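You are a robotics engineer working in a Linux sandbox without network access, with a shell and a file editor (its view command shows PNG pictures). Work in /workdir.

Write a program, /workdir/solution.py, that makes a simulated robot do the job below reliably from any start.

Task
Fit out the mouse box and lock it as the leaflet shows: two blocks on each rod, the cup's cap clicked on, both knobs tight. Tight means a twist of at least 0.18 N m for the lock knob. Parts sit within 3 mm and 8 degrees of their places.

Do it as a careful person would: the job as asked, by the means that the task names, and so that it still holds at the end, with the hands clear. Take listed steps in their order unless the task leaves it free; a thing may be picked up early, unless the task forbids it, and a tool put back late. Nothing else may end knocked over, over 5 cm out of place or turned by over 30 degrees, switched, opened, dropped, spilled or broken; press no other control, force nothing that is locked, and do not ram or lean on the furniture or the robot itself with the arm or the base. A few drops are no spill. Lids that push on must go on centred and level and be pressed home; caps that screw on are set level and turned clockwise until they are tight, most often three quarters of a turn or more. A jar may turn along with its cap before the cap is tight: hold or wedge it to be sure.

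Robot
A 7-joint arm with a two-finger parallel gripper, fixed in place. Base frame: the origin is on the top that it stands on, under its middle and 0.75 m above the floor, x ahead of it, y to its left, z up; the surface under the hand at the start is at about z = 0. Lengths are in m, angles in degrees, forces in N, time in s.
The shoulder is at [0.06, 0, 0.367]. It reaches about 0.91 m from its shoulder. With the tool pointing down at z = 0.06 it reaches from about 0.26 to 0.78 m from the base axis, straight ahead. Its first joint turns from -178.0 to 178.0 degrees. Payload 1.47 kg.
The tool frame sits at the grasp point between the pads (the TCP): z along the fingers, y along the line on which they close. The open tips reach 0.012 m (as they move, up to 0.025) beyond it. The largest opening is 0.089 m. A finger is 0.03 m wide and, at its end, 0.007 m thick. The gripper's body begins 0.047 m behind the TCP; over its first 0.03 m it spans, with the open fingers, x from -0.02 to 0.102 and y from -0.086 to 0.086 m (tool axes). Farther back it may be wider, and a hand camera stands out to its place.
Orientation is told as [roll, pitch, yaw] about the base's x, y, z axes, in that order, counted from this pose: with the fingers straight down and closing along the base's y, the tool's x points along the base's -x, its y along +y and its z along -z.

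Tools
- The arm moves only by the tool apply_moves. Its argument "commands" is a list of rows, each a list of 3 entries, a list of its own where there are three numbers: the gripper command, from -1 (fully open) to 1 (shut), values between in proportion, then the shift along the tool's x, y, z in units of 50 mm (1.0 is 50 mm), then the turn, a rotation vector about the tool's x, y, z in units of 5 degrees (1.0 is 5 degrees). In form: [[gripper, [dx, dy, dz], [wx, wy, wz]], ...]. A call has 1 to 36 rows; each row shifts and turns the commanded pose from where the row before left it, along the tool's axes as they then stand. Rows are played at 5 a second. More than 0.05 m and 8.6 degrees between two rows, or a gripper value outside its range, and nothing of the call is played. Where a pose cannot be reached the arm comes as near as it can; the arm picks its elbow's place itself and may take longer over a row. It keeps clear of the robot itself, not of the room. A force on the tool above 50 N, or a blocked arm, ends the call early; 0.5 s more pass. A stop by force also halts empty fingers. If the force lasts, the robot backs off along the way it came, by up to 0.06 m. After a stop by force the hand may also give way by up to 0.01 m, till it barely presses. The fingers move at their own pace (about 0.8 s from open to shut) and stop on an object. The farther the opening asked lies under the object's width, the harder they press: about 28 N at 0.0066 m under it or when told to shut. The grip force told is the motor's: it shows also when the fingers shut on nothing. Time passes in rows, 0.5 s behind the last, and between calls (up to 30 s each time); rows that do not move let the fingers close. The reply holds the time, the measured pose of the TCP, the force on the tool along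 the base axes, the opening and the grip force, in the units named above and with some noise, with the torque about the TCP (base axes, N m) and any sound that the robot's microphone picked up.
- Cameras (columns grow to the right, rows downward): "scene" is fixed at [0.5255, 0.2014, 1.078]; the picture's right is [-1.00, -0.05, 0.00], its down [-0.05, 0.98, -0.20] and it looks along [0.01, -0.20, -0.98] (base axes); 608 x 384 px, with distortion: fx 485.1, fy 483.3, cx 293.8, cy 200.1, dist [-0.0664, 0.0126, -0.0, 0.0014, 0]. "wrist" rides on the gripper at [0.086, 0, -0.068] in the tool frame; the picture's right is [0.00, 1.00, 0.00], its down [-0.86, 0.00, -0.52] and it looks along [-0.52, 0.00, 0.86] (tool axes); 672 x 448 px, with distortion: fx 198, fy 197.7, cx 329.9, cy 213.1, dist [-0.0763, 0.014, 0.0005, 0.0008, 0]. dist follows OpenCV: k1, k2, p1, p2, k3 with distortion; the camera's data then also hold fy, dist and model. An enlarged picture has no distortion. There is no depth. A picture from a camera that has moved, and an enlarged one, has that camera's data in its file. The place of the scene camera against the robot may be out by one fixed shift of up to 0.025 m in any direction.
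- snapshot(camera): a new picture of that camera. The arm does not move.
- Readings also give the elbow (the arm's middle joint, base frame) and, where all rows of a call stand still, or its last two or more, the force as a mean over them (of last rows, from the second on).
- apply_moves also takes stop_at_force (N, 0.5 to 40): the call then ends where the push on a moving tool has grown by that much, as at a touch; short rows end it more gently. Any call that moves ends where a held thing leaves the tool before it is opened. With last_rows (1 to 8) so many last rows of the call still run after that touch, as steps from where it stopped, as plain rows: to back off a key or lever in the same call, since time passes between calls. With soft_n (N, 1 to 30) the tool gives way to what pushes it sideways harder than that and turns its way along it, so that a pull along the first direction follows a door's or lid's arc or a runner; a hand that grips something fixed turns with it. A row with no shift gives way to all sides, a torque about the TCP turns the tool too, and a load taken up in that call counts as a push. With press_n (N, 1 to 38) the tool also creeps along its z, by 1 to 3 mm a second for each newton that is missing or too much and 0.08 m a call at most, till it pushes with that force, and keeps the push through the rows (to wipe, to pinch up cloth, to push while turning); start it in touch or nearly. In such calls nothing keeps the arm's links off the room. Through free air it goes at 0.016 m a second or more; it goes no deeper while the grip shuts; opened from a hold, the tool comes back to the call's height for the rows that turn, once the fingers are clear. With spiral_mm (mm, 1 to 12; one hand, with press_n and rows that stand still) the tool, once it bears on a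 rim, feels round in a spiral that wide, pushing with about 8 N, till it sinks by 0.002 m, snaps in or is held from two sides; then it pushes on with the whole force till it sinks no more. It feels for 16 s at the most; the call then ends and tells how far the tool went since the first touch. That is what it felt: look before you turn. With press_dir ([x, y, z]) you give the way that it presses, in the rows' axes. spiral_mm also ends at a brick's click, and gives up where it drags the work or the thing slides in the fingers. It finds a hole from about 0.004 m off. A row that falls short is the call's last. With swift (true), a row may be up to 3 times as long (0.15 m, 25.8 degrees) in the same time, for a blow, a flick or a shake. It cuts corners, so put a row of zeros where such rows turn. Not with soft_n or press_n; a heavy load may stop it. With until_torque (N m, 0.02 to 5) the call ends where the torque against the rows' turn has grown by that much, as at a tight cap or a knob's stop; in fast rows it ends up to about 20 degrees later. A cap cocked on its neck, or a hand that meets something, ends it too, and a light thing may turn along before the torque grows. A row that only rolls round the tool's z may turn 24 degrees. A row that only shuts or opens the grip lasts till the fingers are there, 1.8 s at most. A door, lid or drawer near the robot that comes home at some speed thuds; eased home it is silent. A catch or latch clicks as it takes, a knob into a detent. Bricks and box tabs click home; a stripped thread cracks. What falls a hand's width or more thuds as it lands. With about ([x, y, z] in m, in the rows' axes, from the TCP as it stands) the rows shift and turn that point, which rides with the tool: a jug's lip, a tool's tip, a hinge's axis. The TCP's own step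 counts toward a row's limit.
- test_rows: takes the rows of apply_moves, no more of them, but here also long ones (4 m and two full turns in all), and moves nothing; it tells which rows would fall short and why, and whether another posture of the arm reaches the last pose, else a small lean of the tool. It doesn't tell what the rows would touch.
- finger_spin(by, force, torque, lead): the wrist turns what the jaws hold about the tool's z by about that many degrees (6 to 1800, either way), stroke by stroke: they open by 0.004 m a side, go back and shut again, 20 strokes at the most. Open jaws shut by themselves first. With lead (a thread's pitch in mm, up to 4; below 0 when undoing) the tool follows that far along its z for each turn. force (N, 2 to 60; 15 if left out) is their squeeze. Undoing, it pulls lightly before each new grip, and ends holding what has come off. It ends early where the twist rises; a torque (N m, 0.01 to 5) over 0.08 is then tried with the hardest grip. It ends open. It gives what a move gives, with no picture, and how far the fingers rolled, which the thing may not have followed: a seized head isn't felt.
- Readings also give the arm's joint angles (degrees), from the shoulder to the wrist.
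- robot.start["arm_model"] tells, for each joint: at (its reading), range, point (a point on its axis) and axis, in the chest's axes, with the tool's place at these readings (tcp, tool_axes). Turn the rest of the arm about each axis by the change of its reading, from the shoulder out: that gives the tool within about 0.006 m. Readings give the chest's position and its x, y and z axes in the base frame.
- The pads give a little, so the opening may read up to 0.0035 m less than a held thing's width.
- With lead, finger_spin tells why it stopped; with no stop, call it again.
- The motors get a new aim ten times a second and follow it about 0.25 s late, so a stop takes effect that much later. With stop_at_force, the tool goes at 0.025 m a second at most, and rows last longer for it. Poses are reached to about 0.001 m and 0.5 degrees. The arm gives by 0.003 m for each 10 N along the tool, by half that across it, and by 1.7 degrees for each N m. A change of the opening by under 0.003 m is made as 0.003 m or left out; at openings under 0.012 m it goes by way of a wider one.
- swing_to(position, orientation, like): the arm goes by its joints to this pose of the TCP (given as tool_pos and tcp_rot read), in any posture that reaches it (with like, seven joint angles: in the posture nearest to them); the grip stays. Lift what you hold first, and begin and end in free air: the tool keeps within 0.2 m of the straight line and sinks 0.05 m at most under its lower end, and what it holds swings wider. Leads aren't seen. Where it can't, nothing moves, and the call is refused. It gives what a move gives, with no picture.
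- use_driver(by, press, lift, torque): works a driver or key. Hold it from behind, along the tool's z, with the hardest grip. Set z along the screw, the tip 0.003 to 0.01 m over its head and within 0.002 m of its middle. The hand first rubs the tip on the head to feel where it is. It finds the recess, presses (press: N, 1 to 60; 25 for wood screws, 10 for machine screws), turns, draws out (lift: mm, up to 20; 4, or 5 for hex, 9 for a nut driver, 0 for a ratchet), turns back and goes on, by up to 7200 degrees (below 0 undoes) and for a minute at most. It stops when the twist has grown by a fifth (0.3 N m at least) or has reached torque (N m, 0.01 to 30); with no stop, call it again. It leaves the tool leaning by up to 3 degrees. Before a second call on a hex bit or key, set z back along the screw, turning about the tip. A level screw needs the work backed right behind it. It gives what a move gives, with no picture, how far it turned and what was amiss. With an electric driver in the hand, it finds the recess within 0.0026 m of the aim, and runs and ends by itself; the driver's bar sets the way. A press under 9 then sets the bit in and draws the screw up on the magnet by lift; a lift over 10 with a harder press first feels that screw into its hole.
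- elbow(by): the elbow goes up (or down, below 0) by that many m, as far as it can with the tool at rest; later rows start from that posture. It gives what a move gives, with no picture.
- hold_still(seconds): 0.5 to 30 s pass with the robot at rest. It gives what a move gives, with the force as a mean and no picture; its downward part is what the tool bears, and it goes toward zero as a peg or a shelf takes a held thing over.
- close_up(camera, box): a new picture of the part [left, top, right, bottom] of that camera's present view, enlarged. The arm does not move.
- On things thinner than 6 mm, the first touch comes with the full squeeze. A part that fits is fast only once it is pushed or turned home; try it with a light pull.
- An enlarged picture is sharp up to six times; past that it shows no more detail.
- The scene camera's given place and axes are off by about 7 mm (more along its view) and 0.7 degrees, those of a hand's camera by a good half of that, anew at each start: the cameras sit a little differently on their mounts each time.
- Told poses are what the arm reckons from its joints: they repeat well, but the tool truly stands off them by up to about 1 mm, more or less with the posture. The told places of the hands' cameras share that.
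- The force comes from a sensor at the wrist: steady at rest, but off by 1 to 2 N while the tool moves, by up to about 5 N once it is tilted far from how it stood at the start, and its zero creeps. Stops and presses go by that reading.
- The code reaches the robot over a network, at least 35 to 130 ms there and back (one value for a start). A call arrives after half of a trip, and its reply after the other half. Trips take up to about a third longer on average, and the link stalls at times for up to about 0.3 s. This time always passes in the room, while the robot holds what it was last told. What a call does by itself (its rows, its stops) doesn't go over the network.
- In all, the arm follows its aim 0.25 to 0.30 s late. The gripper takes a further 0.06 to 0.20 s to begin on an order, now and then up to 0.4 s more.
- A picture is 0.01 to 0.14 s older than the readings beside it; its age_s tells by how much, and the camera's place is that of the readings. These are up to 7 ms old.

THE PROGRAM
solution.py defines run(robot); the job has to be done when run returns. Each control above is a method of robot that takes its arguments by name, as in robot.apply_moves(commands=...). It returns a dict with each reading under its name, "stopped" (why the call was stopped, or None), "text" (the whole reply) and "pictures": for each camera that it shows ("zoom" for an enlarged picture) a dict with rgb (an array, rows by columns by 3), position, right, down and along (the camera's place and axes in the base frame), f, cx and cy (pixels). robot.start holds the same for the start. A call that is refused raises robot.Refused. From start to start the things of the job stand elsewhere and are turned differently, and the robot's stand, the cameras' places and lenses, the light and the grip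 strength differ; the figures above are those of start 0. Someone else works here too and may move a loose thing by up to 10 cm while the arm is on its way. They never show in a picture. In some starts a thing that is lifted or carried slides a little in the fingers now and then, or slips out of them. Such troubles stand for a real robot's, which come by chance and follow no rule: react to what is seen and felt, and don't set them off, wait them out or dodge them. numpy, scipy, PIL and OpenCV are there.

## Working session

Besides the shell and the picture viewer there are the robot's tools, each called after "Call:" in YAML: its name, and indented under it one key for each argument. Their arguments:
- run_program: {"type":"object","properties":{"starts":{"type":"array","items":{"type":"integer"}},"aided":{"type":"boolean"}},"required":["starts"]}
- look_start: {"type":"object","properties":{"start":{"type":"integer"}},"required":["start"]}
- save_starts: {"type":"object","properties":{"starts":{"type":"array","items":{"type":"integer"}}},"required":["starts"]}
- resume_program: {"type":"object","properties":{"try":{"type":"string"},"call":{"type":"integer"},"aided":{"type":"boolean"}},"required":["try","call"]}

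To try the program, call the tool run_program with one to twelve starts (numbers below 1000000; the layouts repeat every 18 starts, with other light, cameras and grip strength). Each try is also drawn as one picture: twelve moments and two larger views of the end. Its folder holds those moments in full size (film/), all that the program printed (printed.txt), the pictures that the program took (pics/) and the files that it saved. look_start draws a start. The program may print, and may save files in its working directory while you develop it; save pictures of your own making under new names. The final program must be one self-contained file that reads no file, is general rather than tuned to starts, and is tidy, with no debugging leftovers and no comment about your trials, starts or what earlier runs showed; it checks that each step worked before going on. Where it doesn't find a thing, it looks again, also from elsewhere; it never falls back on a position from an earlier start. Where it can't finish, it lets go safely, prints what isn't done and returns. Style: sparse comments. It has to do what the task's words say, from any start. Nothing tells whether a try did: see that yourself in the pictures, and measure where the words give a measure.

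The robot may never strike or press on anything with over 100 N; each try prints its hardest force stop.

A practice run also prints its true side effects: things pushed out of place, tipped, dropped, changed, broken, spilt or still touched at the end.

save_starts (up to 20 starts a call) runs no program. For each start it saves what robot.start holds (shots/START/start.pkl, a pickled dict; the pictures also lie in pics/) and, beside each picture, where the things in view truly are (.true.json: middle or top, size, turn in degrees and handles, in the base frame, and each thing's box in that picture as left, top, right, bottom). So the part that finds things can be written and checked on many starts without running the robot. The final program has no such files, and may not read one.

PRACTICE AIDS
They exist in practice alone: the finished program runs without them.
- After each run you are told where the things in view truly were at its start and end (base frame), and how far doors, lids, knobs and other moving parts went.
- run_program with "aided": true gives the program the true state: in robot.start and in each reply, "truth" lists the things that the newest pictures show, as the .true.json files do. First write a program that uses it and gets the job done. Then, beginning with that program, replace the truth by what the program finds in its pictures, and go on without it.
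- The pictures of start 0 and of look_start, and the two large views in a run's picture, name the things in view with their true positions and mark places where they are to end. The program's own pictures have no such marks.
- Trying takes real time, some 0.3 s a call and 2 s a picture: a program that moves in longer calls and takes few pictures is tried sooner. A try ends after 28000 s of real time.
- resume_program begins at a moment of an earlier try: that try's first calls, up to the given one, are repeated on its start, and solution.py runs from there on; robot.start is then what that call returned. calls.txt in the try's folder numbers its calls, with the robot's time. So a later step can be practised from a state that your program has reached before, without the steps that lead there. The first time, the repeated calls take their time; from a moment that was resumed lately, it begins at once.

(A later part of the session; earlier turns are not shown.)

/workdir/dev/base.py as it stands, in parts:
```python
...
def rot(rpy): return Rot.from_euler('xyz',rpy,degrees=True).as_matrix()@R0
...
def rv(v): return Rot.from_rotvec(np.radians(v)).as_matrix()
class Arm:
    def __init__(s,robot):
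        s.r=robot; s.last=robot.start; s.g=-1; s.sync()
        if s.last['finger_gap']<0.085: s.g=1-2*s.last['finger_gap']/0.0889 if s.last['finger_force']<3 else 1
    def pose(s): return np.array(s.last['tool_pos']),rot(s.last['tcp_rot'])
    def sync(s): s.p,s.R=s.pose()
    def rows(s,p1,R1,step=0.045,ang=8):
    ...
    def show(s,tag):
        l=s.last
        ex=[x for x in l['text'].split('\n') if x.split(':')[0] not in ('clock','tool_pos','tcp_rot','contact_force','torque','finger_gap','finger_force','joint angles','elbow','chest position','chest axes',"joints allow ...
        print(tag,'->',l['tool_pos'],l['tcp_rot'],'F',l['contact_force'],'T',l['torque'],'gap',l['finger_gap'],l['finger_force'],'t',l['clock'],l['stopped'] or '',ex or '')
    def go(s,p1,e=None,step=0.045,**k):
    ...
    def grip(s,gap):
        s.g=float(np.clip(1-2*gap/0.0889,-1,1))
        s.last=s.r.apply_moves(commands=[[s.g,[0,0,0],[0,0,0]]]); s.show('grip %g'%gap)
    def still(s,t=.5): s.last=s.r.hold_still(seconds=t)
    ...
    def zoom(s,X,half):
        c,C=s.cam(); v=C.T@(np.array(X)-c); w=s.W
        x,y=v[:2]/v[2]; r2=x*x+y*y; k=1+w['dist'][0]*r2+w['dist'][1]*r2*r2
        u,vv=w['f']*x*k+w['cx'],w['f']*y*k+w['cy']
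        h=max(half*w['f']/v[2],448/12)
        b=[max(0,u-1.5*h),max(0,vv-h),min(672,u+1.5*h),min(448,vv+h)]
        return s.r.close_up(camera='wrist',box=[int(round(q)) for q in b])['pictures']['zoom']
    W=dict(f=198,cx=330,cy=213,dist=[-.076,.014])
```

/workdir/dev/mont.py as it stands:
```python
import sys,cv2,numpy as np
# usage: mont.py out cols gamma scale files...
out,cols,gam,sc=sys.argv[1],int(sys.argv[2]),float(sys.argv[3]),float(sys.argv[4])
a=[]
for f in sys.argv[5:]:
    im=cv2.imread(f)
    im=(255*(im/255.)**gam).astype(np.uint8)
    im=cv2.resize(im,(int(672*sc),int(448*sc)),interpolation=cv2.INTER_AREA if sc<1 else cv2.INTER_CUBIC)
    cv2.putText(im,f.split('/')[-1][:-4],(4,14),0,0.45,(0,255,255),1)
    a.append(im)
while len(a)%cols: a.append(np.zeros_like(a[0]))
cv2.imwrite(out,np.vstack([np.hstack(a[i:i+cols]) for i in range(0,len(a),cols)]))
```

View /workdir/dev/out/a.png

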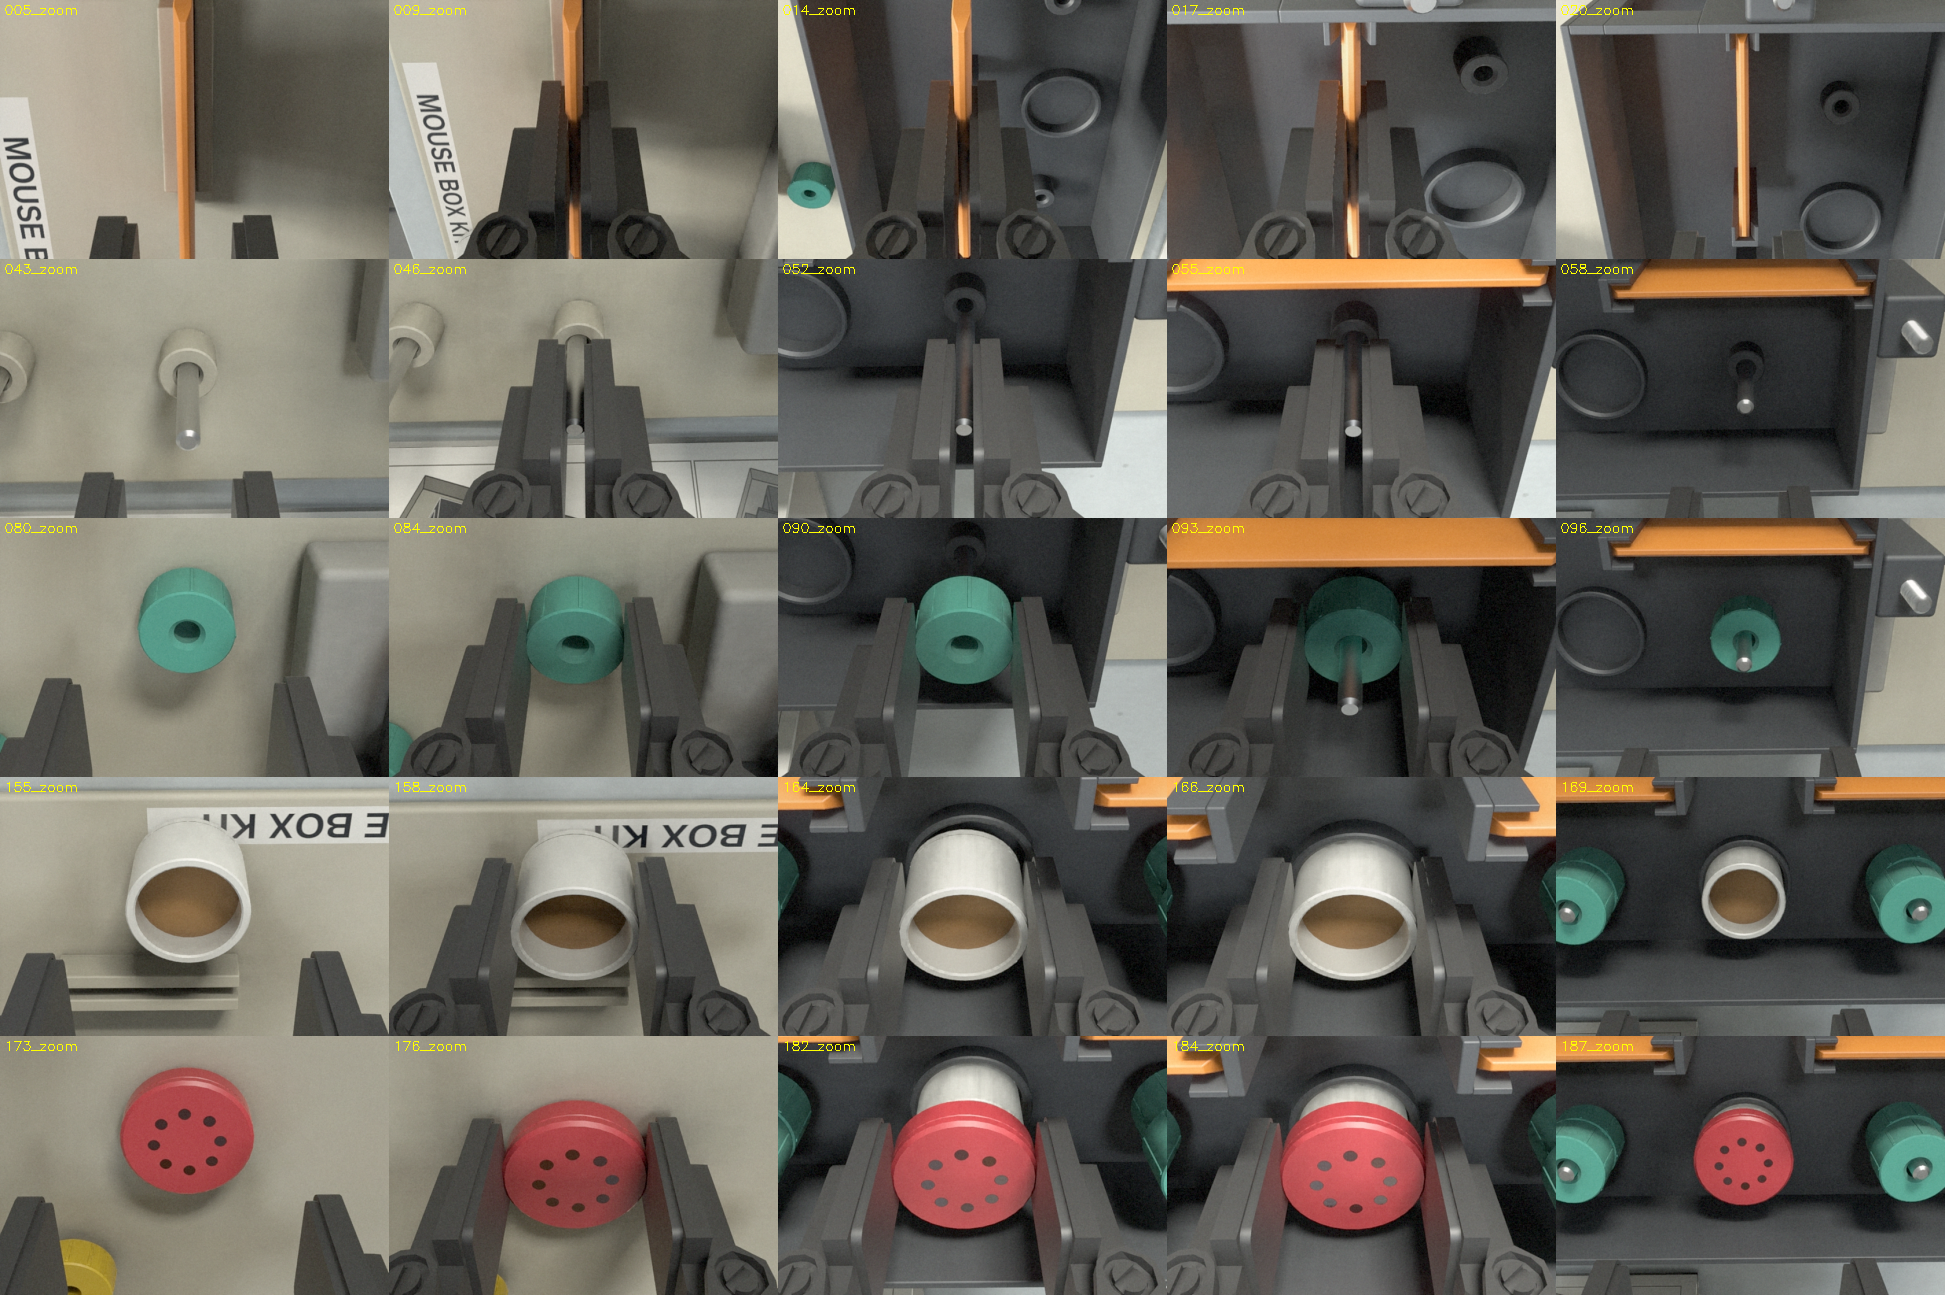

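```bash
cd /workdir; grep -B1 "grip 0 -> \[0.3945" runs/008_start7/printed.txt | cut -c1-250; cat > dev/proto2.py <<'E'
def tip(gap): return 0.012+np.sqrt(0.055**2-(gap/2-0.009)**2)-0.042
def run(robot):
    a=Arm(robot)
    th=-0.16; RB=rv([0,0,th]); B=np.array([0.564,-0.1349,0])
    def W(x,y,z=0): return B+RB@[x,y,z]
    def hand(h=.035):
        p,R=a.pose(); a.zoom(p+R@[0,0,0.025],h)
    a.g=-1
    a.go(W(0,0,.2),[0,0,180])
    R=rot([0,0,180+th])@rv([0,35,0])
    for r in (.8,.82,.84,.85,.86,.87,.88):
      for t in (25,30,35,40,45,50):
        print(r,t,robot.test_rows(commands=a.rows(np.array([r,0,.035]),rot([0,0,180])@rv([0,t,0])))['text'][:100])
    a.go(W(.2,.035,.2),R)
    a.go(W(.255,.035,.12),R); robot.snapshot(camera='wrist'); a.zoom(W(.255,.035,.01),.11)
    a.go(W(.255,.035,.035),R,stop_at_force=8)
    a.grip(0); robot.snapshot(camera='wrist')
    a.go(W(.255,.035,.07),step=.01); a.go(W(.24,.035,.16),step=.02); a.still(1); a.show('still')
    R2=rv([0,0,-90])@R
    a.go(W(0,0,.16),R2,step=.02); robot.snapshot(camera='wrist'); robot.snapshot(camera='scene')
    a.go(W(0,0,.133)); robot.snapshot(camera='wrist'); a.zoom(W(.12,0,.1),.02); a.zoom(W(-.12,0,.1),.02)
    a.go(W(0,0,.105),step=.002,stop_at_force=8); robot.snapshot(camera='wrist')
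    a.grip(.089)
    a.go(W(0,0,.2)); robot.snapshot(camera='wrist')
    a.go(W(-.2,0,.2),[0,0,180]);
    for (x,y),s in (((.25,-.132),1),((.255,-.083),-1)):
        a.g=1-2*.041/.0889
        p=W(x-.565,y+.135)
        a.go(p+[0,0,.17],[0,0,180])
        a.go(p+[0,0,.08]); a.zoom(p+[0,0,.02],.03)
        a.go(p+[0,0,.036],stop_at_force=8); a.grip(0); hand()
        a.go(p+[0,0,.17])
        a.go(W(s*.12,0,.17),[0,0,-90 if s<0 else 180]); hand()
        a.go(W(s*.12,0,.133)); hand()
        a.go(W(s*.12,0,.11),step=.002,stop_at_force=5); hand()
        for i in range(4):
            a.last=robot.finger_spin(by=1080,force=15,torque=0.25,lead=1.0); a.sync(); a.show('spin'); hand()
            if a.last['stopped']: break
        a.g=1-2*.041/.0889
        a.go(W(s*.12,0,.2)); a.zoom(W(s*.12,0,.1),.03)
E
cat dev/base.py dev/proto2.py > solution.py
```

```text
go [ 0.3951 -0.0824  0.0338] -> [0.3936, -0.0824, 0.0408] [-0.1, 0.1, -90.1] F [-0.7, -0.1, 0.8] T [-0.01, -0.08, -0.01] gap 0.0407 0.0 t 86.6 stopped in row 2: the force on the tool changed by as much as was asked; the commanded pose now lies on the
grip 0 -> [0.3945, -0.0827, 0.0411] [-0.1, 0.1, -90.1] F [0.4, 0.2, 0.4] T [-0.03, -0.03, 0.0] gap 0.0277 23.0 t 87.8  ['mean force: [0.0, 0.08, 0.42]']
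```

Call:
resume_program:
  try: "008_start7"
  call: 161
  aided: true

```text
start 7: the program ran to its end; ended at 568 s after 108 calls; force stops 0; side effects: none; picture: runs/009_start7/film.png
truly, at the start (base frame, m): baffle middle [0.627, 0.015, 0.03], turned 180.0 degrees; bait rod middle [0.38, -0.21, 0.029], turned 180.0 degrees; bait block middle [0.396, -0.083, 0.013], turned 129.0 degrees; bait block middle [0.478, -0.019, 0.013], turned 79.0 degrees; baffle middle [0.503, 0.015, 0.03], turned 180.0 degrees; bait rod middle [0.325, -0.21, 0.029], turned 180.0 degrees; bait block middle [0.318, -0.145, 0.013], turned 180.0 degrees; bait block middle [0.355, 0.028, 0.013], turned -128.0 degrees; lure cup middle [0.517, 0.056, 0.018], turned -52.0 degrees; box lid middle [0.82, -0.1, 0.017], turned -90.0 degrees; lock knob middle [0.25, -0.132, 0.014], turned -168.0 degrees; lock knob middle [0.255, -0.083, 0.014], turned 180.0 degrees; vented cap middle [0.295, -0.027, 0.01], turned -86.0 degrees; mouse box kit board middle [0.565, -0.09, 0.01], turned 180.0 degrees; mouse box middle [0.565, -0.135, 0.051], turned 180.0 degrees
truly, at the end (base frame, m): box lid middle [0.564, -0.134, 0.093], turned 180.0 degrees; lock knob middle [0.685, -0.135, 0.093], turned 164.0 degrees; lock knob middle [0.445, -0.135, 0.093], turned -119.0 degrees; mouse box middle [0.565, -0.135, 0.051], turned 180.0 degrees; mouse box kit board middle [0.565, -0.09, 0.01], turned 180.0 degrees; leaflet middle [0.325, -0.37, 0.133], turned 180.0 degrees; blue cold water paddle middle [0.648, -0.45, 0.2], turned to -0.0 degrees (shut 0.0, open 20.0); old toothbrush middle [0.09, -0.18, 0.008], turned -176.0 degrees; red hot water paddle middle [0.75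, -0.454, 0.2], turned to -0.0 degrees (shut 0.0, open 20.0)
truly, parts that move: blue cold water paddle turns from 0 (shut) to 20 (open) degrees: -0 at the start, -0 to -0 on the way, -0 at the end; red hot water paddle turns from 0 (shut) to 20 (open) degrees: -0 at the start, -0 to -0 on the way, -0 at the end; spray bottle trigger turns from 0 (shut) to 20 (open) degrees: -0 at the start, -0 to -0 on the way, -0 at the end
ist rose to the torque asked for']
go [ 0.684  -0.1352  0.2   ] -> [0.6837, -0.135, 0.2002] [-0.3, 1.0, 134.2] F [-0.5, 0.0, 0.1] T [-0.02, -0.11, -0.02] gap 0.0426 0.1 t 403.1  
go [ 0.2541 -0.082   0.17  ] -> [0.2537, -0.0835, 0.1701] [0.0, 0.0, 180.0] F [-0.6, 0.3, 0.0] T [-0.07, -0.11, -0.02] gap 0.0426 0.1 t 406.1  
go [ 0.2541 -0.082   0.08  ] -> [0.2536, -0.0829, 0.0802] [-0.1, -0.2, 179.9] F [-0.8, 0.3, 0.1] T [-0.06, -0.14, -0.02] gap 0.0426 0.1 t 407.2  
go [ 0.2541 -0.082   0.036 ] -> [0.254, -0.0833, 0.0359] [0.0, -0.1, 179.9] F [-0.7, 0.2, 0.1] T [-0.04, -0.13, -0.02] gap 0.0426 0.1 t 409.7  
grip 0 -> [0.2539, -0.0832, 0.0359] [0.0, -0.1, 179.9] F [-0.8, 0.2, 0.2] T [-0.04, -0.14, -0.01] gap 0.0274 23.3 t 410.9  ['mean force: [-0.79, 0.22, 0.12]']
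go [ 0.2541 -0.082   0.17  ] -> [0.2538, -0.0831, 0.1702] [0.0, 0.0, 180.0] F [-0.6, 0.0, 0.2] T [0.0, -0.11, -0.01] gap 0.0274 23.1 t 412.2  
go [ 0.444  -0.1346  0.17  ] -> [0.4445, -0.1348, 0.1698] [0.0, -0.1, -90.1] F [-0.8, 0.2, -0.1] T [-0.05, -0.15, -0.03] gap 0.0274 22.9 t 415.2  
go [ 0.444  -0.1346  0.133 ] -> [0.4434, -0.1357, 0.1336] [0.1, -0.1, -89.8] F [-0.7, 0.3, -0.1] T [-0.06, -0.11, -0.01] gap 0.0274 22.5 t 416.0  
go [ 0.444  -0.1346  0.11  ] -> [0.4444, -0.1356, 0.1213] [0.1, -0.1, -89.7] F [-0.2, 0.0, 0.7] T [-0.07, -0.11, -0.03] gap 0.0274 23.3 t 418.2 stopped in row 8: the force on the tool changed by as much as was asked; the commanded pose now lies on the row's line, as far along as the tool got ["stopped in row 8: the force on the tool changed by as much as was asked; the commanded pose now lies on the row's line, as far along as the tool got"]
spin -> [0.4446, -0.135, 0.1184] [-0.1, -0.6, 89.7] F [-0.6, 0.4, -0.2] T [-0.07, -0.11, -0.01] gap 0.041 0.1 t 480.7  ['mean force: [-0.49, 0.37, -0.03]', 'fingers rolled: 1080.0', 'strokes: 7']
spin -> [0.4448, -0.1352, 0.1164] [-0.2, -0.4, -41.1] F [-0.5, 0.4, -0.1] T [-0.06, -0.09, 0.0] gap 0.041 0.0 t 543.5  ['mean force: [-0.53, 0.53, -0.15]', 'fingers rolled: 1030.0', 'strokes: 7']
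spin -> [0.4443, -0.1349, 0.1158] [-0.2, -0.1, 58.6] F [-0.9, 0.4, -0.1] T [-0.06, -0.14, 0.0] gap 0.0414 0.0 t 566.2 the twist at the wrist rose to the torque asked for ['mean force: [-0.88, 0.31, -0.04]', 'fingers rolled: 63.0', 'strokes: 3', 'stopped: the twist at the wrist rose to the torque asked for']
go [ 0.444  -0.1346  0.2   ] -> [0.4446, -0.1335, 0.1997] [-0.2, -0.1, 58.7] F [-0.8, 0.5, -0.1] T [-0.08, -0.13, 0.0] gap 0.0414 0.1 t 568.1
```

```bash
cd /workdir; grep -E "^0\.[0-9]+ [0-9]+ " runs/009_start7/printed.txt | awk '{printf "%s/%s:%s ",$1,$2,($3=="every"?"ok":"no")} END{print ""}'; grep -vE "^0\.[0-9]+ [0-9]+ " runs/009_start7/printed.txt | head -26 | cut -c1-260 | sed 's/the force on the tool changed.*//'; P=runs/009_start7/pics; F=($(ls $P/*.png | grep -v 000_)); echo ${#F[@]}; python3 dev/mont.py dev/out/a.png 4 0.7 0.7 ${F[@]:0:20}
```

```text
0.8/25:ok 0.8/30:ok 0.8/35:ok 0.8/40:ok 0.8/45:ok 0.8/50:ok 0.82/25:ok 0.82/30:ok 0.82/35:ok 0.82/40:ok 0.82/45:ok 0.82/50:ok 0.84/25:ok 0.84/30:ok 0.84/35:ok 0.84/40:ok 0.84/45:ok 0.84/50:ok 0.85/25:ok 0.85/30:ok 0.85/35:ok 0.85/40:ok 0.85/45:ok 0.85/50:ok 0.86/25:ok 0.86/30:ok 0.86/35:ok 0.86/40:ok 0.86/45:ok 0.86/50:ok 0.87/25:no 0.87/30:ok 0.87/35:ok 0.87/40:ok 0.87/45:ok 0.87/50:ok 0.88/25:no 0.88/30:ok 0.88/35:ok 0.88/40:ok 0.88/45:ok 0.88/50:ok 
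go [ 0.564  -0.1349  0.2   ] -> [0.5643, -0.1351, 0.2007] [-0.1, 0.1, 179.8] F [-0.3, 0.2, -0.1] T [-0.03, -0.04, -0.01] gap 0.0889 0.1 t 201.0  
go [ 0.7641 -0.1005  0.2   ] -> [0.7646, -0.1008, 0.201] [-0.2, 34.8, 179.6] F [0.4, 0.0, 0.4] T [-0.02, 0.05, -0.04] gap 0.0889 0.0 t 205.5  
go [ 0.8191 -0.1006  0.12  ] -> [0.819, -0.0993, 0.1192] [-0.2, 34.9, 179.6] F [0.3, 0.5, -0.5] T [-0.08, 0.0, -0.06] gap 0.0889 0.1 t 206.9  
go [ 0.8191 -0.1006  0.035 ] -> [0.8196, -0.0997, 0.0353] [-0.2, 35.0, 179.6] F [0.0, 0.5, -0.3] T [-0.08, -0.03, -0.07] gap 0.0889 0.0 t 211.0  
grip 0 -> [0.8194, -0.0997, 0.0353] [-0.2, 35.0, 179.9] F [0.5, 2.2, -0.2] T [-0.22, 0.08, -0.16] gap 0.0699 22.8 t 212.7  ['mean force: [-0.14, 0.36, 0.32]']
go [ 0.8191 -0.1006  0.07  ] -> [0.819, -0.0996, 0.069] [-0.1, 35.0, 179.9] F [0.1, 0.4, -1.9] T [-0.05, -0.02, -0.05] gap 0.0699 22.8 t 214.2  
go [ 0.8041 -0.1006  0.16  ] -> [0.8042, -0.1004, 0.1603] [-0.1, 35.1, 179.9] F [0.1, 0.3, -1.6] T [-0.06, 0.01, -0.04] gap 0.0699 22.6 t 215.9  
still -> [0.8042, -0.1004, 0.1601] [-0.1, 35.1, 179.9] F [-0.1, 0.3, -1.9] T [-0.05, -0.04, -0.04] gap 0.0699 22.8 t 217.5  ['mean force: [0.03, 0.3, -1.85]']
go [ 0.564  -0.1349  0.16  ] -> [0.5642, -0.1346, 0.1604] [-0.1, 34.9, 90.0] F [0.1, -0.4, -1.8] T [0.01, -0.01, -0.02] gap 0.0699 22.8 t 220.9  
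go [ 0.564  -0.1349  0.133 ] -> [0.5646, -0.1353, 0.1337] [-0.1, 34.9, 90.0] F [0.2, -0.5, -1.6] T [0.03, 0.01, -0.01] gap 0.0699 22.8 t 221.8  
go [ 0.564  -0.1349  0.105 ] -> [0.5643, -0.1345, 0.1116] [0.0, 35.0, 90.0] F [0.8, -0.8, -0.9] T [0.1, 0.04, -0.04] gap 0.0699 22.8 t 225.7 stopped in row 15: 
grip 0.089 -> [0.5642, -0.1344, 0.1115] [0.0, 35.0, 90.0] F [-0.1, -0.4, -0.2] T [0.03, -0.02, -0.01] gap 0.0885 0.0 t 226.9  ['mean force: [-0.03, -0.36, -0.12]']
go [ 0.564  -0.1349  0.2   ] -> [0.5637, -0.1352, 0.1999] [-0.1, 35.0, 89.9] F [-0.2, -0.8, -0.2] T [0.05, -0.03, 0.01] gap 0.0885 0.1 t 228.1  
go [ 0.364  -0.1343  0.2   ] -> [0.3636, -0.1343, 0.2003] [-0.1, 0.0, -179.9] F [-0.4, 0.0, 0.1] T [-0.01, -0.08, -0.01] gap 0.0885 0.0 t 231.2  
go [ 0.249 -0.131  0.17 ] -> [0.249, -0.1303, 0.1695] [0.0, 0.1, 180.0] F [-0.5, 0.2, -0.3] T [-0.03, -0.08, 0.0] gap 0.041 0.0 t 232.3  
go [ 0.249 -0.131  0.08 ] -> [0.2482, -0.1292, 0.0804] [-0.1, -0.3, 180.0] F [-0.6, 0.3, -0.2] T [-0.03, -0.09, 0.0] gap 0.041 0.1 t 233.6  
go [ 0.249 -0.131  0.036] -> [0.248, -0.1316, 0.037] [-0.1, -0.1, 179.9] F [-1.4, -1.8, 4.6] T [0.1, -0.07, 0.03] gap 0.041 0.1 t 237.4  
grip 0 -> [0.2487, -0.1307, 0.0361] [-0.1, -0.1, 179.9] F [-0.4, -0.2, 0.5] T [-0.03, -0.12, -0.01] gap 0.0281 23.0 t 238.6  ['mean force: [-0.87, -0.65, 1.97]']
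go [ 0.249 -0.131  0.17 ] -> [0.2479, -0.1298, 0.1693] [-0.1, -0.2, 179.9] F [-0.7, 0.0, -0.1] T [-0.02, -0.11, -0.01] gap 0.0281 22.8 t 240.2  
go [ 0.684  -0.1352  0.17  ] -> [0.6844, -0.1353, 0.1693] [-0.1, -0.3, 179.9] F [-0.6, 0.1, -0.1] T [-0.03, -0.12, 0.01] gap 0.0281 23.2 t 242.8  
go [ 0.684  -0.1352  0.133 ] -> [0.6837, -0.1354, 0.1325] [-0.1, -0.1, 179.9] F [-0.6, 0.2, -0.1] T [-0.05, -0.1, -0.01] gap 0.0281 22.8 t 243.8  
go [ 0.684  -0.1352  0.11  ] -> [0.6837, -0.1354, 0.1218] [-0.1, -0.1, 180.0] F [-0.7, 0.2, 0.4] T [-0.04, -0.11, 0.0] gap 0.0281 22.9 t 246.0 stopped in row 8: 
spin -> [0.6844, -0.1353, 0.1183] [-0.1, -0.6, 0.4] F [-0.7, 0.3, 0.2] T [-0.06, -0.12, -0.01] gap 0.0422 0.0 t 308.6  ['mean force: [-0.76, 0.41, 0.17]', 'fingers rolled: 1080.0', 'strokes: 7']
spin -> [0.6842, -0.135, 0.1167] [-0.5, -0.7, -10.2] F [-0.8, 0.2, -0.1] T [-0.04, -0.13, 0.0] gap 0.0422 0.0 t 368.8  ['mean force: [-0.78, 0.17, -0.07]', 'fingers rolled: 910.0', 'strokes: 6']
spin -> [0.6846, -0.1354, 0.1162] [-0.3, 0.9, 134.2] F [-0.6, 0.3, -0.1] T [-0.06, -0.11, -0.03] gap 0.0426 0.1 t 401.9 the twist at the wrist rose to the torque asked for ['mean force: [-0.67, 0.29, -0.12]', 'fingers rolled: 183.0', 'strokes: 4', 'stopped: th
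go [ 0.684  -0.1352  0.2   ] -> [0.6837, -0.135, 0.2002] [-0.3, 1.0, 134.2] F [-0.5, 0.0, 0.1] T [-0.02, -0.11, -0.02] gap 0.0426 0.1 t 403.1  
29
```

View /workdir/dev/out/a.png

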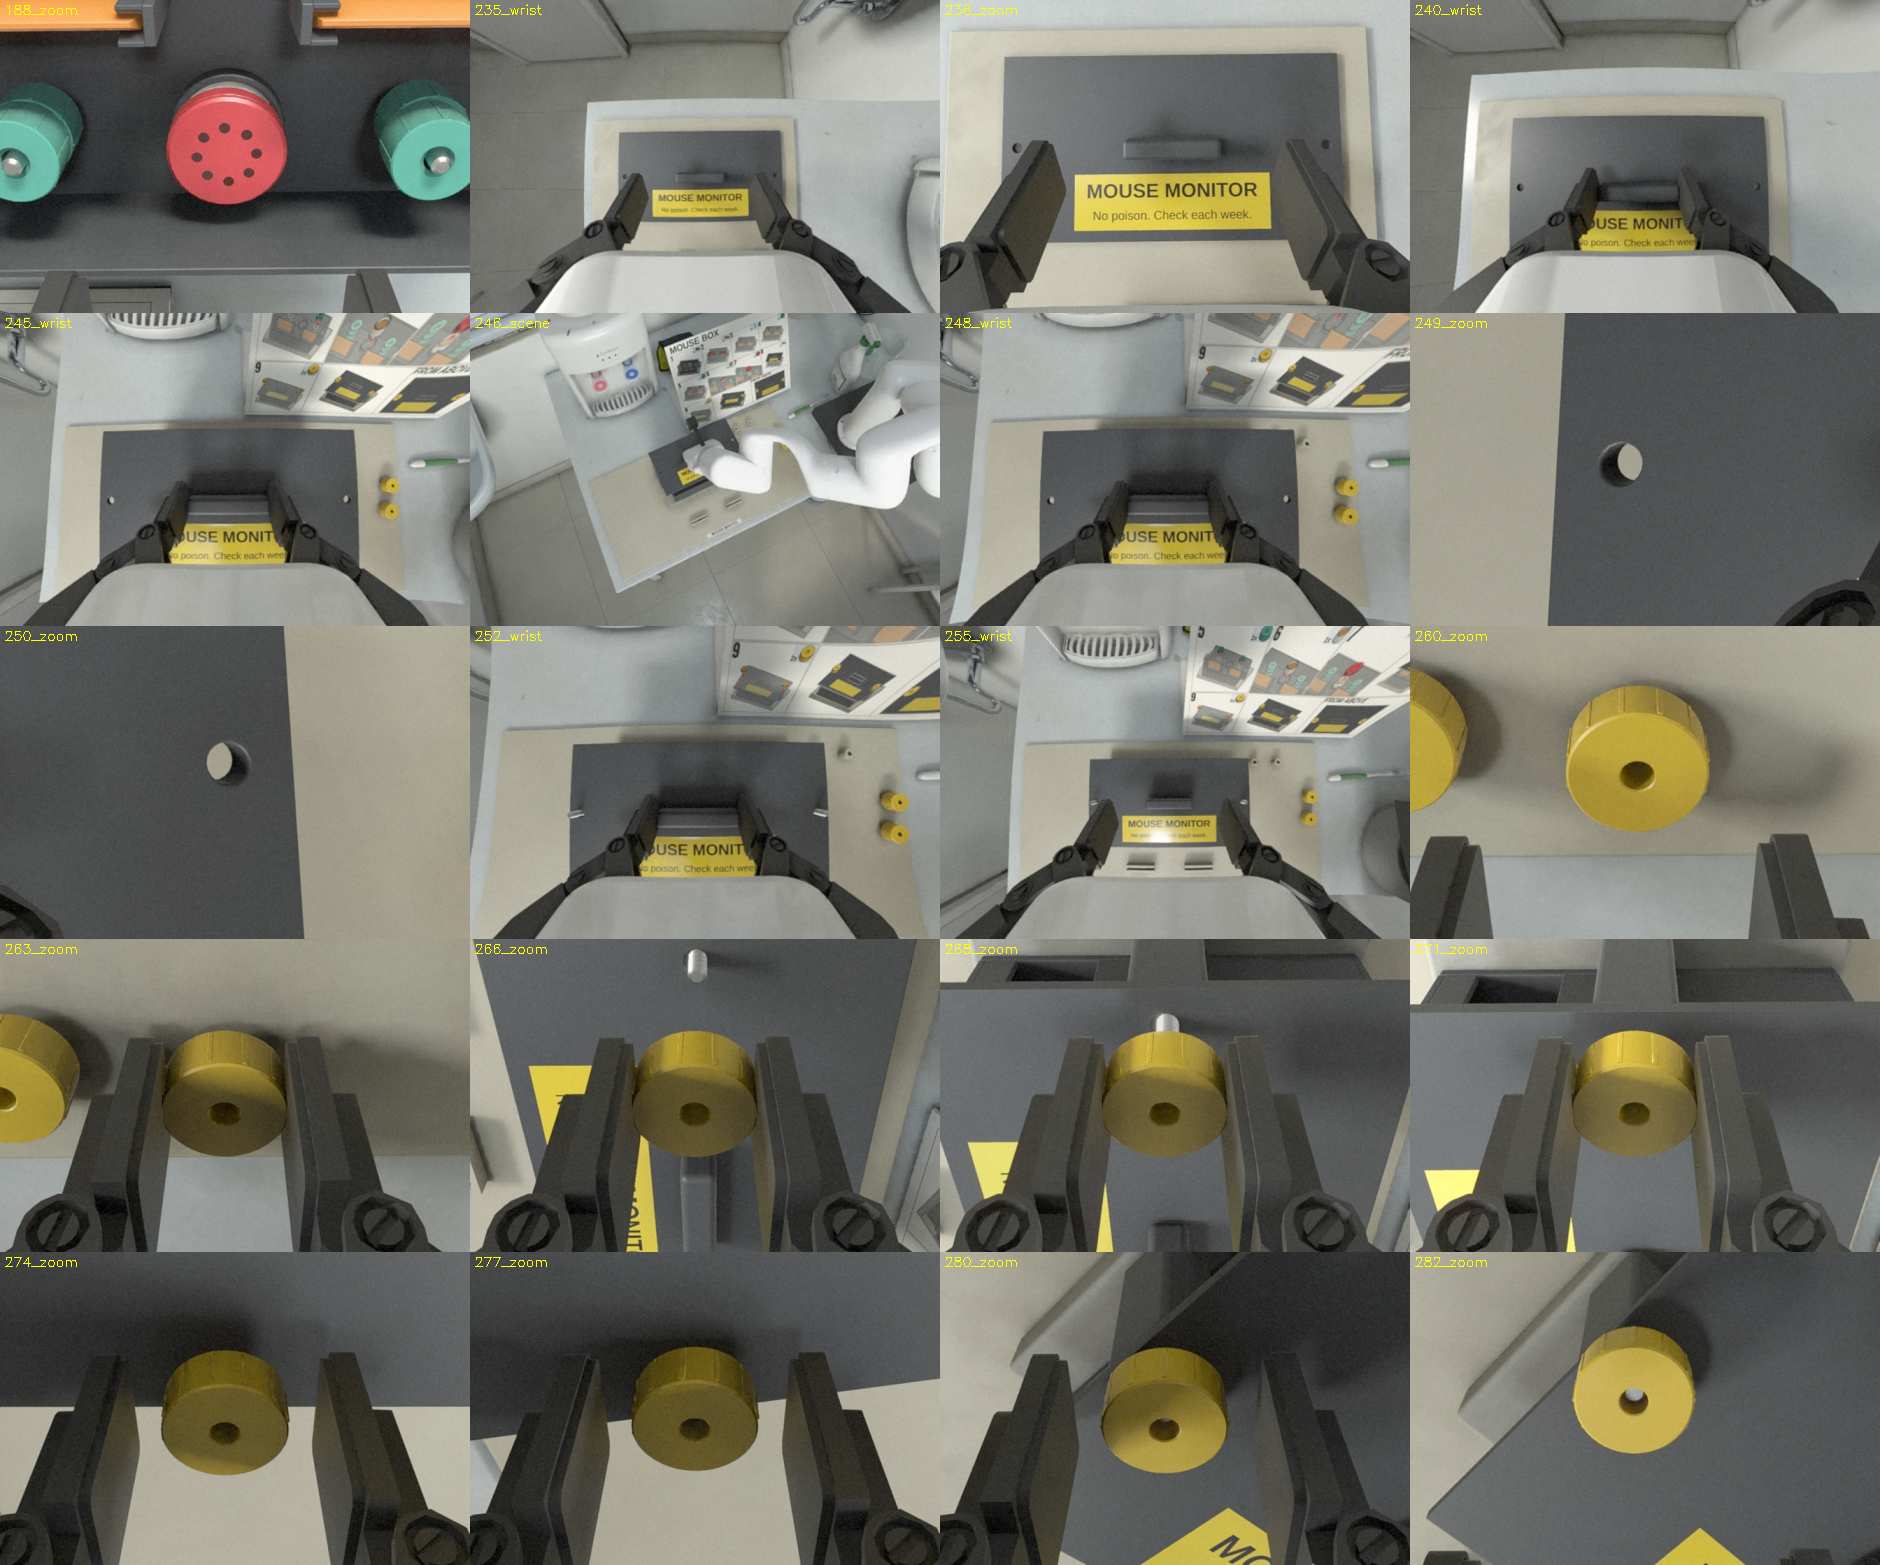

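```bash
cd /workdir; cat > dev/proto3.py <<'E'
import json
def tip(gap): return 0.012+np.sqrt(0.055**2-(gap/2-0.009)**2)-0.042
def slab(x0,x1,y0,y1,z,s=.004):
    x,y=np.meshgrid(np.linspace(x0,x1,int((x1-x0)/s)+2),np.linspace(y0,y1,int((y1-y0)/s)+2))
    return np.c_[x.ravel(),y.ravel(),np.full(x.size,z)]
def disc(c,r,z):
    a=np.arange(16)*np.pi/8
    return np.c_[c[0]+r*np.cos(a),c[1]+r*np.sin(a),np.full(16,z)]
def clearance(P,p,R,gap):
    q=(P-p)@R; h=tip(gap)-q[:,2]; best=1
    for x0,x1,y,h0 in ((-.015,.015,gap/2+.008,0),(-.016,.016,gap/2+.015,.011),(-.02,.02,gap/2+.028,.03),(-.02,.02,gap/2+.044,.05),(.0,.11,.025,.066),(-.045,.045,.06,.095)):
        d=np.c_[np.maximum(0,np.maximum(x0-q[:,0],q[:,0]-x1)),np.maximum(0,abs(q[:,1])-y),np.maximum(0,h0-h)]
        best=min(best,np.linalg.norm(d,axis=1).min())
    return best
class Lost(Exception): pass
def run(robot):
    a=Arm(robot); a.W=robot.start['pictures']['wrist']
    T=robot.start['truth']
    if isinstance(T,dict): T=T['things']
    bf=[t for t in T if t['name']=='baffle']; bf=[bf[0]]+[b for b in bf if b['centre']!=bf[0]['centre']][:1]
    th=(bf[0]['yaw']+180+180)%360-180; RB=rv([0,0,th])
    B=np.mean([t['centre'] for t in bf],0)*[1,1,0]-RB@[0,.15,0]
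    print('box',B,th)
    def W(x,y,z=0): return B+RB@[x,y,z]
    def L(p): return RB.T@(np.array(p)-B)
    log=[]; seen={}
    def note(r,tag):
        T=r['truth']
        if isinstance(T,dict): T=T['things']
        log.append(dict(tag=tag,truth=T,last={k:a.last[k] for k in ('tool_pos','tcp_rot','finger_gap','clock')})); seen['T']=T
        json.dump(log,open('log.json','w'))
        return T
    class Rb:
        def __getattr__(s,n): return getattr(robot,n)
        def close_up(s,**k):
            r=robot.close_up(**k); note(r,seen['tag']); return r
    a.r=Rb()
    def zoom(X,h,tag): seen['tag']=tag; a.zoom(X,h); return seen['T']
    def snap(tag): return note(robot.snapshot(camera='wrist'),tag)
    def ori(yaw,lean=0): return rot([0,0,yaw+th])@rv([0,lean,0])
    def go(p,yaw=None,lean=0,**k):
        if yaw is None: r=a.go(p,**k)
        else:
            az0=np.degrees(np.arctan2(a.p[1],a.p[0])); az1=np.degrees(np.arctan2(p[1],p[0]))
            y0=np.degrees(np.arctan2(-a.R[0,1],a.R[1,1]))
            e0=180+az0-a.last['joint angles'][6]; y0=e0+(y0-e0+180)%360-180
            y1=az1+(yaw+th-az1)%360
            if abs(y1-y0)>150: a.go((a.p+p)/2,rot([0,0,(y0+y1)/2]))
            r=a.go(p,ori(yaw,lean),**k)
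        return r
    def hand(name,tag,h=.035):
        p,R=a.pose(); T=zoom(p+R@[0,0,0.025],h,tag+' '+name)
        c=sorted([t for t in T if t['name']==name],key=lambda t:np.linalg.norm(t['centre']-p))
        if not c: print('HAND',tag,name,'not seen'); return None
        o=R.T@(c[0]['centre']-p)
        print('HAND',tag,name,np.round(o*1000,1),'tilt',c[0].get('tilt'),'yaw',c[0].get('yaw'),'gap',a.last['finger_gap'],a.last['finger_force'])
        return o
    def held(name,w):
        if a.last['finger_gap']<w-.003 or a.last['finger_force']<5:
            a.still(1); a.show('LOST '+name); a.go(a.p*[1,1,0]+[0,0,.2])
            T=snap('lost '+name); print('LOST',name,[(np.round(L(t['centre']),3).tolist(),t.get('tilt'),t.get('yaw')) for t in T if t['name']==name])
            a.grip(.089); raise Lost()
    a.go(a.p*[1,1,0]+[0,0,max(a.p[2],.32)])
    go(W(-.1,.05,.32),180)
    a.last=robot.elbow(by=.3); a.show('elbow'); print(a.last['joint angles'])
    snap('overview')
    for yaw,lean,p in ((180,0,[-.07,0,.22]),(90,0,[0,.07,.2]),(90,30,[0,.0,.17]),(-90,30,[0,0,.15]),(-90,0,[0,-.05,.15])):
        go(W(*p),yaw,lean); a.still(); zoom(W(0,0,.07),.095 if yaw!=180 else .13,'calib')
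    static=np.vstack([slab(-.11,.11,-.07,.07,.081),slab(-.135,.135,-.075,.075,.028),slab(-.13,-.11,-.01,.01,.097),slab(.11,.13,-.01,.01,.097),
        slab(-.092,-.032,.141,.159,.019),slab(.032,.092,.141,.159,.019),disc((-.185,-.075),.009,.02),disc((-.24,-.075),.009,.02)])
    parts={}
    def survey():
        T=[]
        for p in ([-.22,0,.25],[.03,.1,.25]):
            go(W(*p),-90); T+=snap('survey')
        out=[]
        for t in T:
            if t['name'] in ('baffle','bait rod','bait block','lure cup','vented cap','lock knob','box lid') and all(o['name']!=t['name'] or np.linalg.norm(np.subtract(o['centre'],t['centre']))>.01 for o in out): out.append(t)
        parts['all']=out
    def loose(name): return [t for t in parts['all'] if t['name']==name and not (abs(L(t['centre'])[0])<.135 and abs(L(t['centre'])[1])<.07) and t.get('tilt',0)<10]
    def pick(name,up,w,yaws=None):
        if not loose(name): survey()
        if not loose(name): print('NONE',name); raise Lost()
        t=loose(name)[0]; parts['all'].remove(t); c=np.array(t['centre'])
        for i in range(3):
            z=t['foot_top_z'][0]+up+tip(w); gap=w+.012
            P=np.vstack([static]+[disc(L(o['centre']),o['size'][0]/2,o['foot_top_z'][1]) for o in parts['all'] if o['name'] not in ('baffle','box lid')])@RB.T+B
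            az=np.degrees(np.arctan2(c[1],c[0]))
            cand=yaws or [y for y in range(90,300,10) if np.hypot(*c[:2])>.27 or abs((y+th-az)%360-180)<50]
            yaw=max(cand,key=lambda y:min(.008,clearance(P,c*[1,1,0]+[0,0,z],ori(y),gap))-1e-5*abs(y-270))
            a.g=1-2*gap/0.0889
            go(c*[1,1,0]+[0,0,.17],yaw)
            a.go([*c[:2],z+0.055]); T=zoom(c,0.045,'hover '+name)
            n=sorted([u for u in T if u['name']==name],key=lambda u:np.linalg.norm(u['centre']-c))
            if n and np.linalg.norm(n[0]['centre']-c)<.002: break
            a.go([*c[:2],.2]); T=snap('moved')
            n=sorted([u for u in T if u['name']==name and all(np.linalg.norm(np.subtract(u['centre'],o['centre']))>.01 for o in parts['all'])],key=lambda u:np.linalg.norm(u['centre']-c))
            print('MOVED',name,L(c),[(L(u['centre']),u['yaw']) for u in n[:1]])
            if not n: raise Lost()
            t=n[0]; c=np.array(t['centre'])
        a.go([*c[:2],z],stop_at_force=8)
        a.grip(0); o=hand(name,'gripped'); held(name,w)
        a.go([*c[:2],z+0.03],step=0.01); held(name,w)
        a.go([*c[:2],0.17]); held(name,w); hand(name,'lifted')
        return z-t['foot_top_z'][0]
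    def place(name,xy,yaw,z,drop,w,f=8):
        go(xy*[1,1,0]+[0,0,.17],yaw); held(name,w)
        a.go([*xy[:2],z+drop+0.012]); held(name,w); o=hand(name,'above')
        if o is not None and abs(o[0])>.0012: xy=xy-a.R@[o[0],0,0]
        a.go([*xy[:2],z+drop+0.004])
        a.go([*xy[:2],z-0.006],step=0.003,stop_at_force=f)
        short=a.last['tool_pos'][2]-z
        print('SHORT',name,round(short*1000,1),a.last['text'].count('snap'))
        if short>.004:
            a.last=robot.apply_moves(commands=[[a.g,[0,0,0],[0,0,0]]]*3,press_n=10,spiral_mm=4); a.sync(); a.show('SPIRAL')
            a.go([*a.p[:2],z-0.006],step=0.003,stop_at_force=f); print('SHORT2',name,round((a.last['tool_pos'][2]-z)*1000,1))
        hand(name,'down')
        if name=='lock knob': 
            a.last=robot.finger_spin(by=360,force=15,torque=0.25,lead=1.0); a.sync(); a.show('spin')
        a.grip(w+0.012)
        a.go([*a.p[:2],0.15]); T=zoom([*xy[:2],0.06],0.05,'placed '+name)
        print('PLACED',name,[(np.round(L(t['centre']),3).tolist(),t.get('tilt')) for t in T if t['name']==name and np.linalg.norm((t['centre']-xy)[:2])<.04])
        a.go([*a.p[:2],0.17])
    survey()
    jobs=[('baffle',.031,.004,[180],W(s*.0648,.012),180,.0315,.05,8) for s in (1,-1)]
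    jobs+=[('bait rod',.031,.006,[270],W(s*.065,-.03),270,.031,.012,8) for s in (1,-1)]
    jobs+=[('bait block',.004,.027,None,W(s*.065,-.03),270,.043+.016*k,.036-.016*k,8) for k in (0,1) for s in (1,-1)]
    jobs+=[('lure cup',.011,.034,None,W(0,-.035),270,.031,.005,8),('vented cap',.002,.04,None,W(0,-.035),270,.05,.007,25)]
    def do(jobs):
      for name,up,w,yaws,xy,yaw,z,drop,f in jobs:
        try:
            h=pick(name,up,w,yaws); place(name,xy,yaw,z+h,drop,w,f)
        except Lost: pass
    do(jobs)
    try:
        a.g=-1; go(W(.15,.035,.2),180,35); T=snap('lid far')
        t=[t for t in T if t['name']=='box lid'][0]; c=np.array(t['centre'])*[1,1,0]; y=t['yaw']-th; y=180+(y+90+90)%180-90
        go(c+[0,0,.12],y,35); T=zoom(c,.11,'lid hover'); t2=[t for t in T if t['name']=='box lid'][0]
        if t2['centre']!=t['centre']:
            print('MOVED lid',t,t2); t=t2; c=np.array(t['centre'])*[1,1,0]; y=t['yaw']-th; y=180+(y+90+90)%180-90; go(c+[0,0,.12],y,35)
        a.go(c+[0,0,.035],stop_at_force=8); a.grip(0); hand('box lid','gripped',.12)
        a.go(c+[0,0,.07],step=.01); held('box lid',.07); a.go(c*.98+[0,0,.16],step=.02); held('box lid',.07); hand('box lid','lifted',.12)
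        go(W(0,0,.16),90,35,step=.02); held('box lid',.07); a.go(W(0,0,.135)); held('box lid',.07); hand('box lid','above',.12)
        a.go(W(0,0,.105),step=.003,stop_at_force=8); print('SHORT lid',round((a.last['tool_pos'][2]-.111)*1000,1))
        a.grip(.089); a.go(W(0,0,.2)); T=zoom(W(0,0,.09),.11,'placed lid'); print('PLACED lid',[(np.round(L(t['centre']),3).tolist(),t.get('tilt'),t['yaw']) for t in T if t['name']=='box lid'])
    except Lost: pass
    go(W(-.1,0,.2),180)
    do([('lock knob',.006,.027,None,W(s*.12,0),180,.0905,.007,5) for s in (1,-1)])
E
cat dev/base.py dev/proto3.py > solution.py
```

```text
(no output)
```

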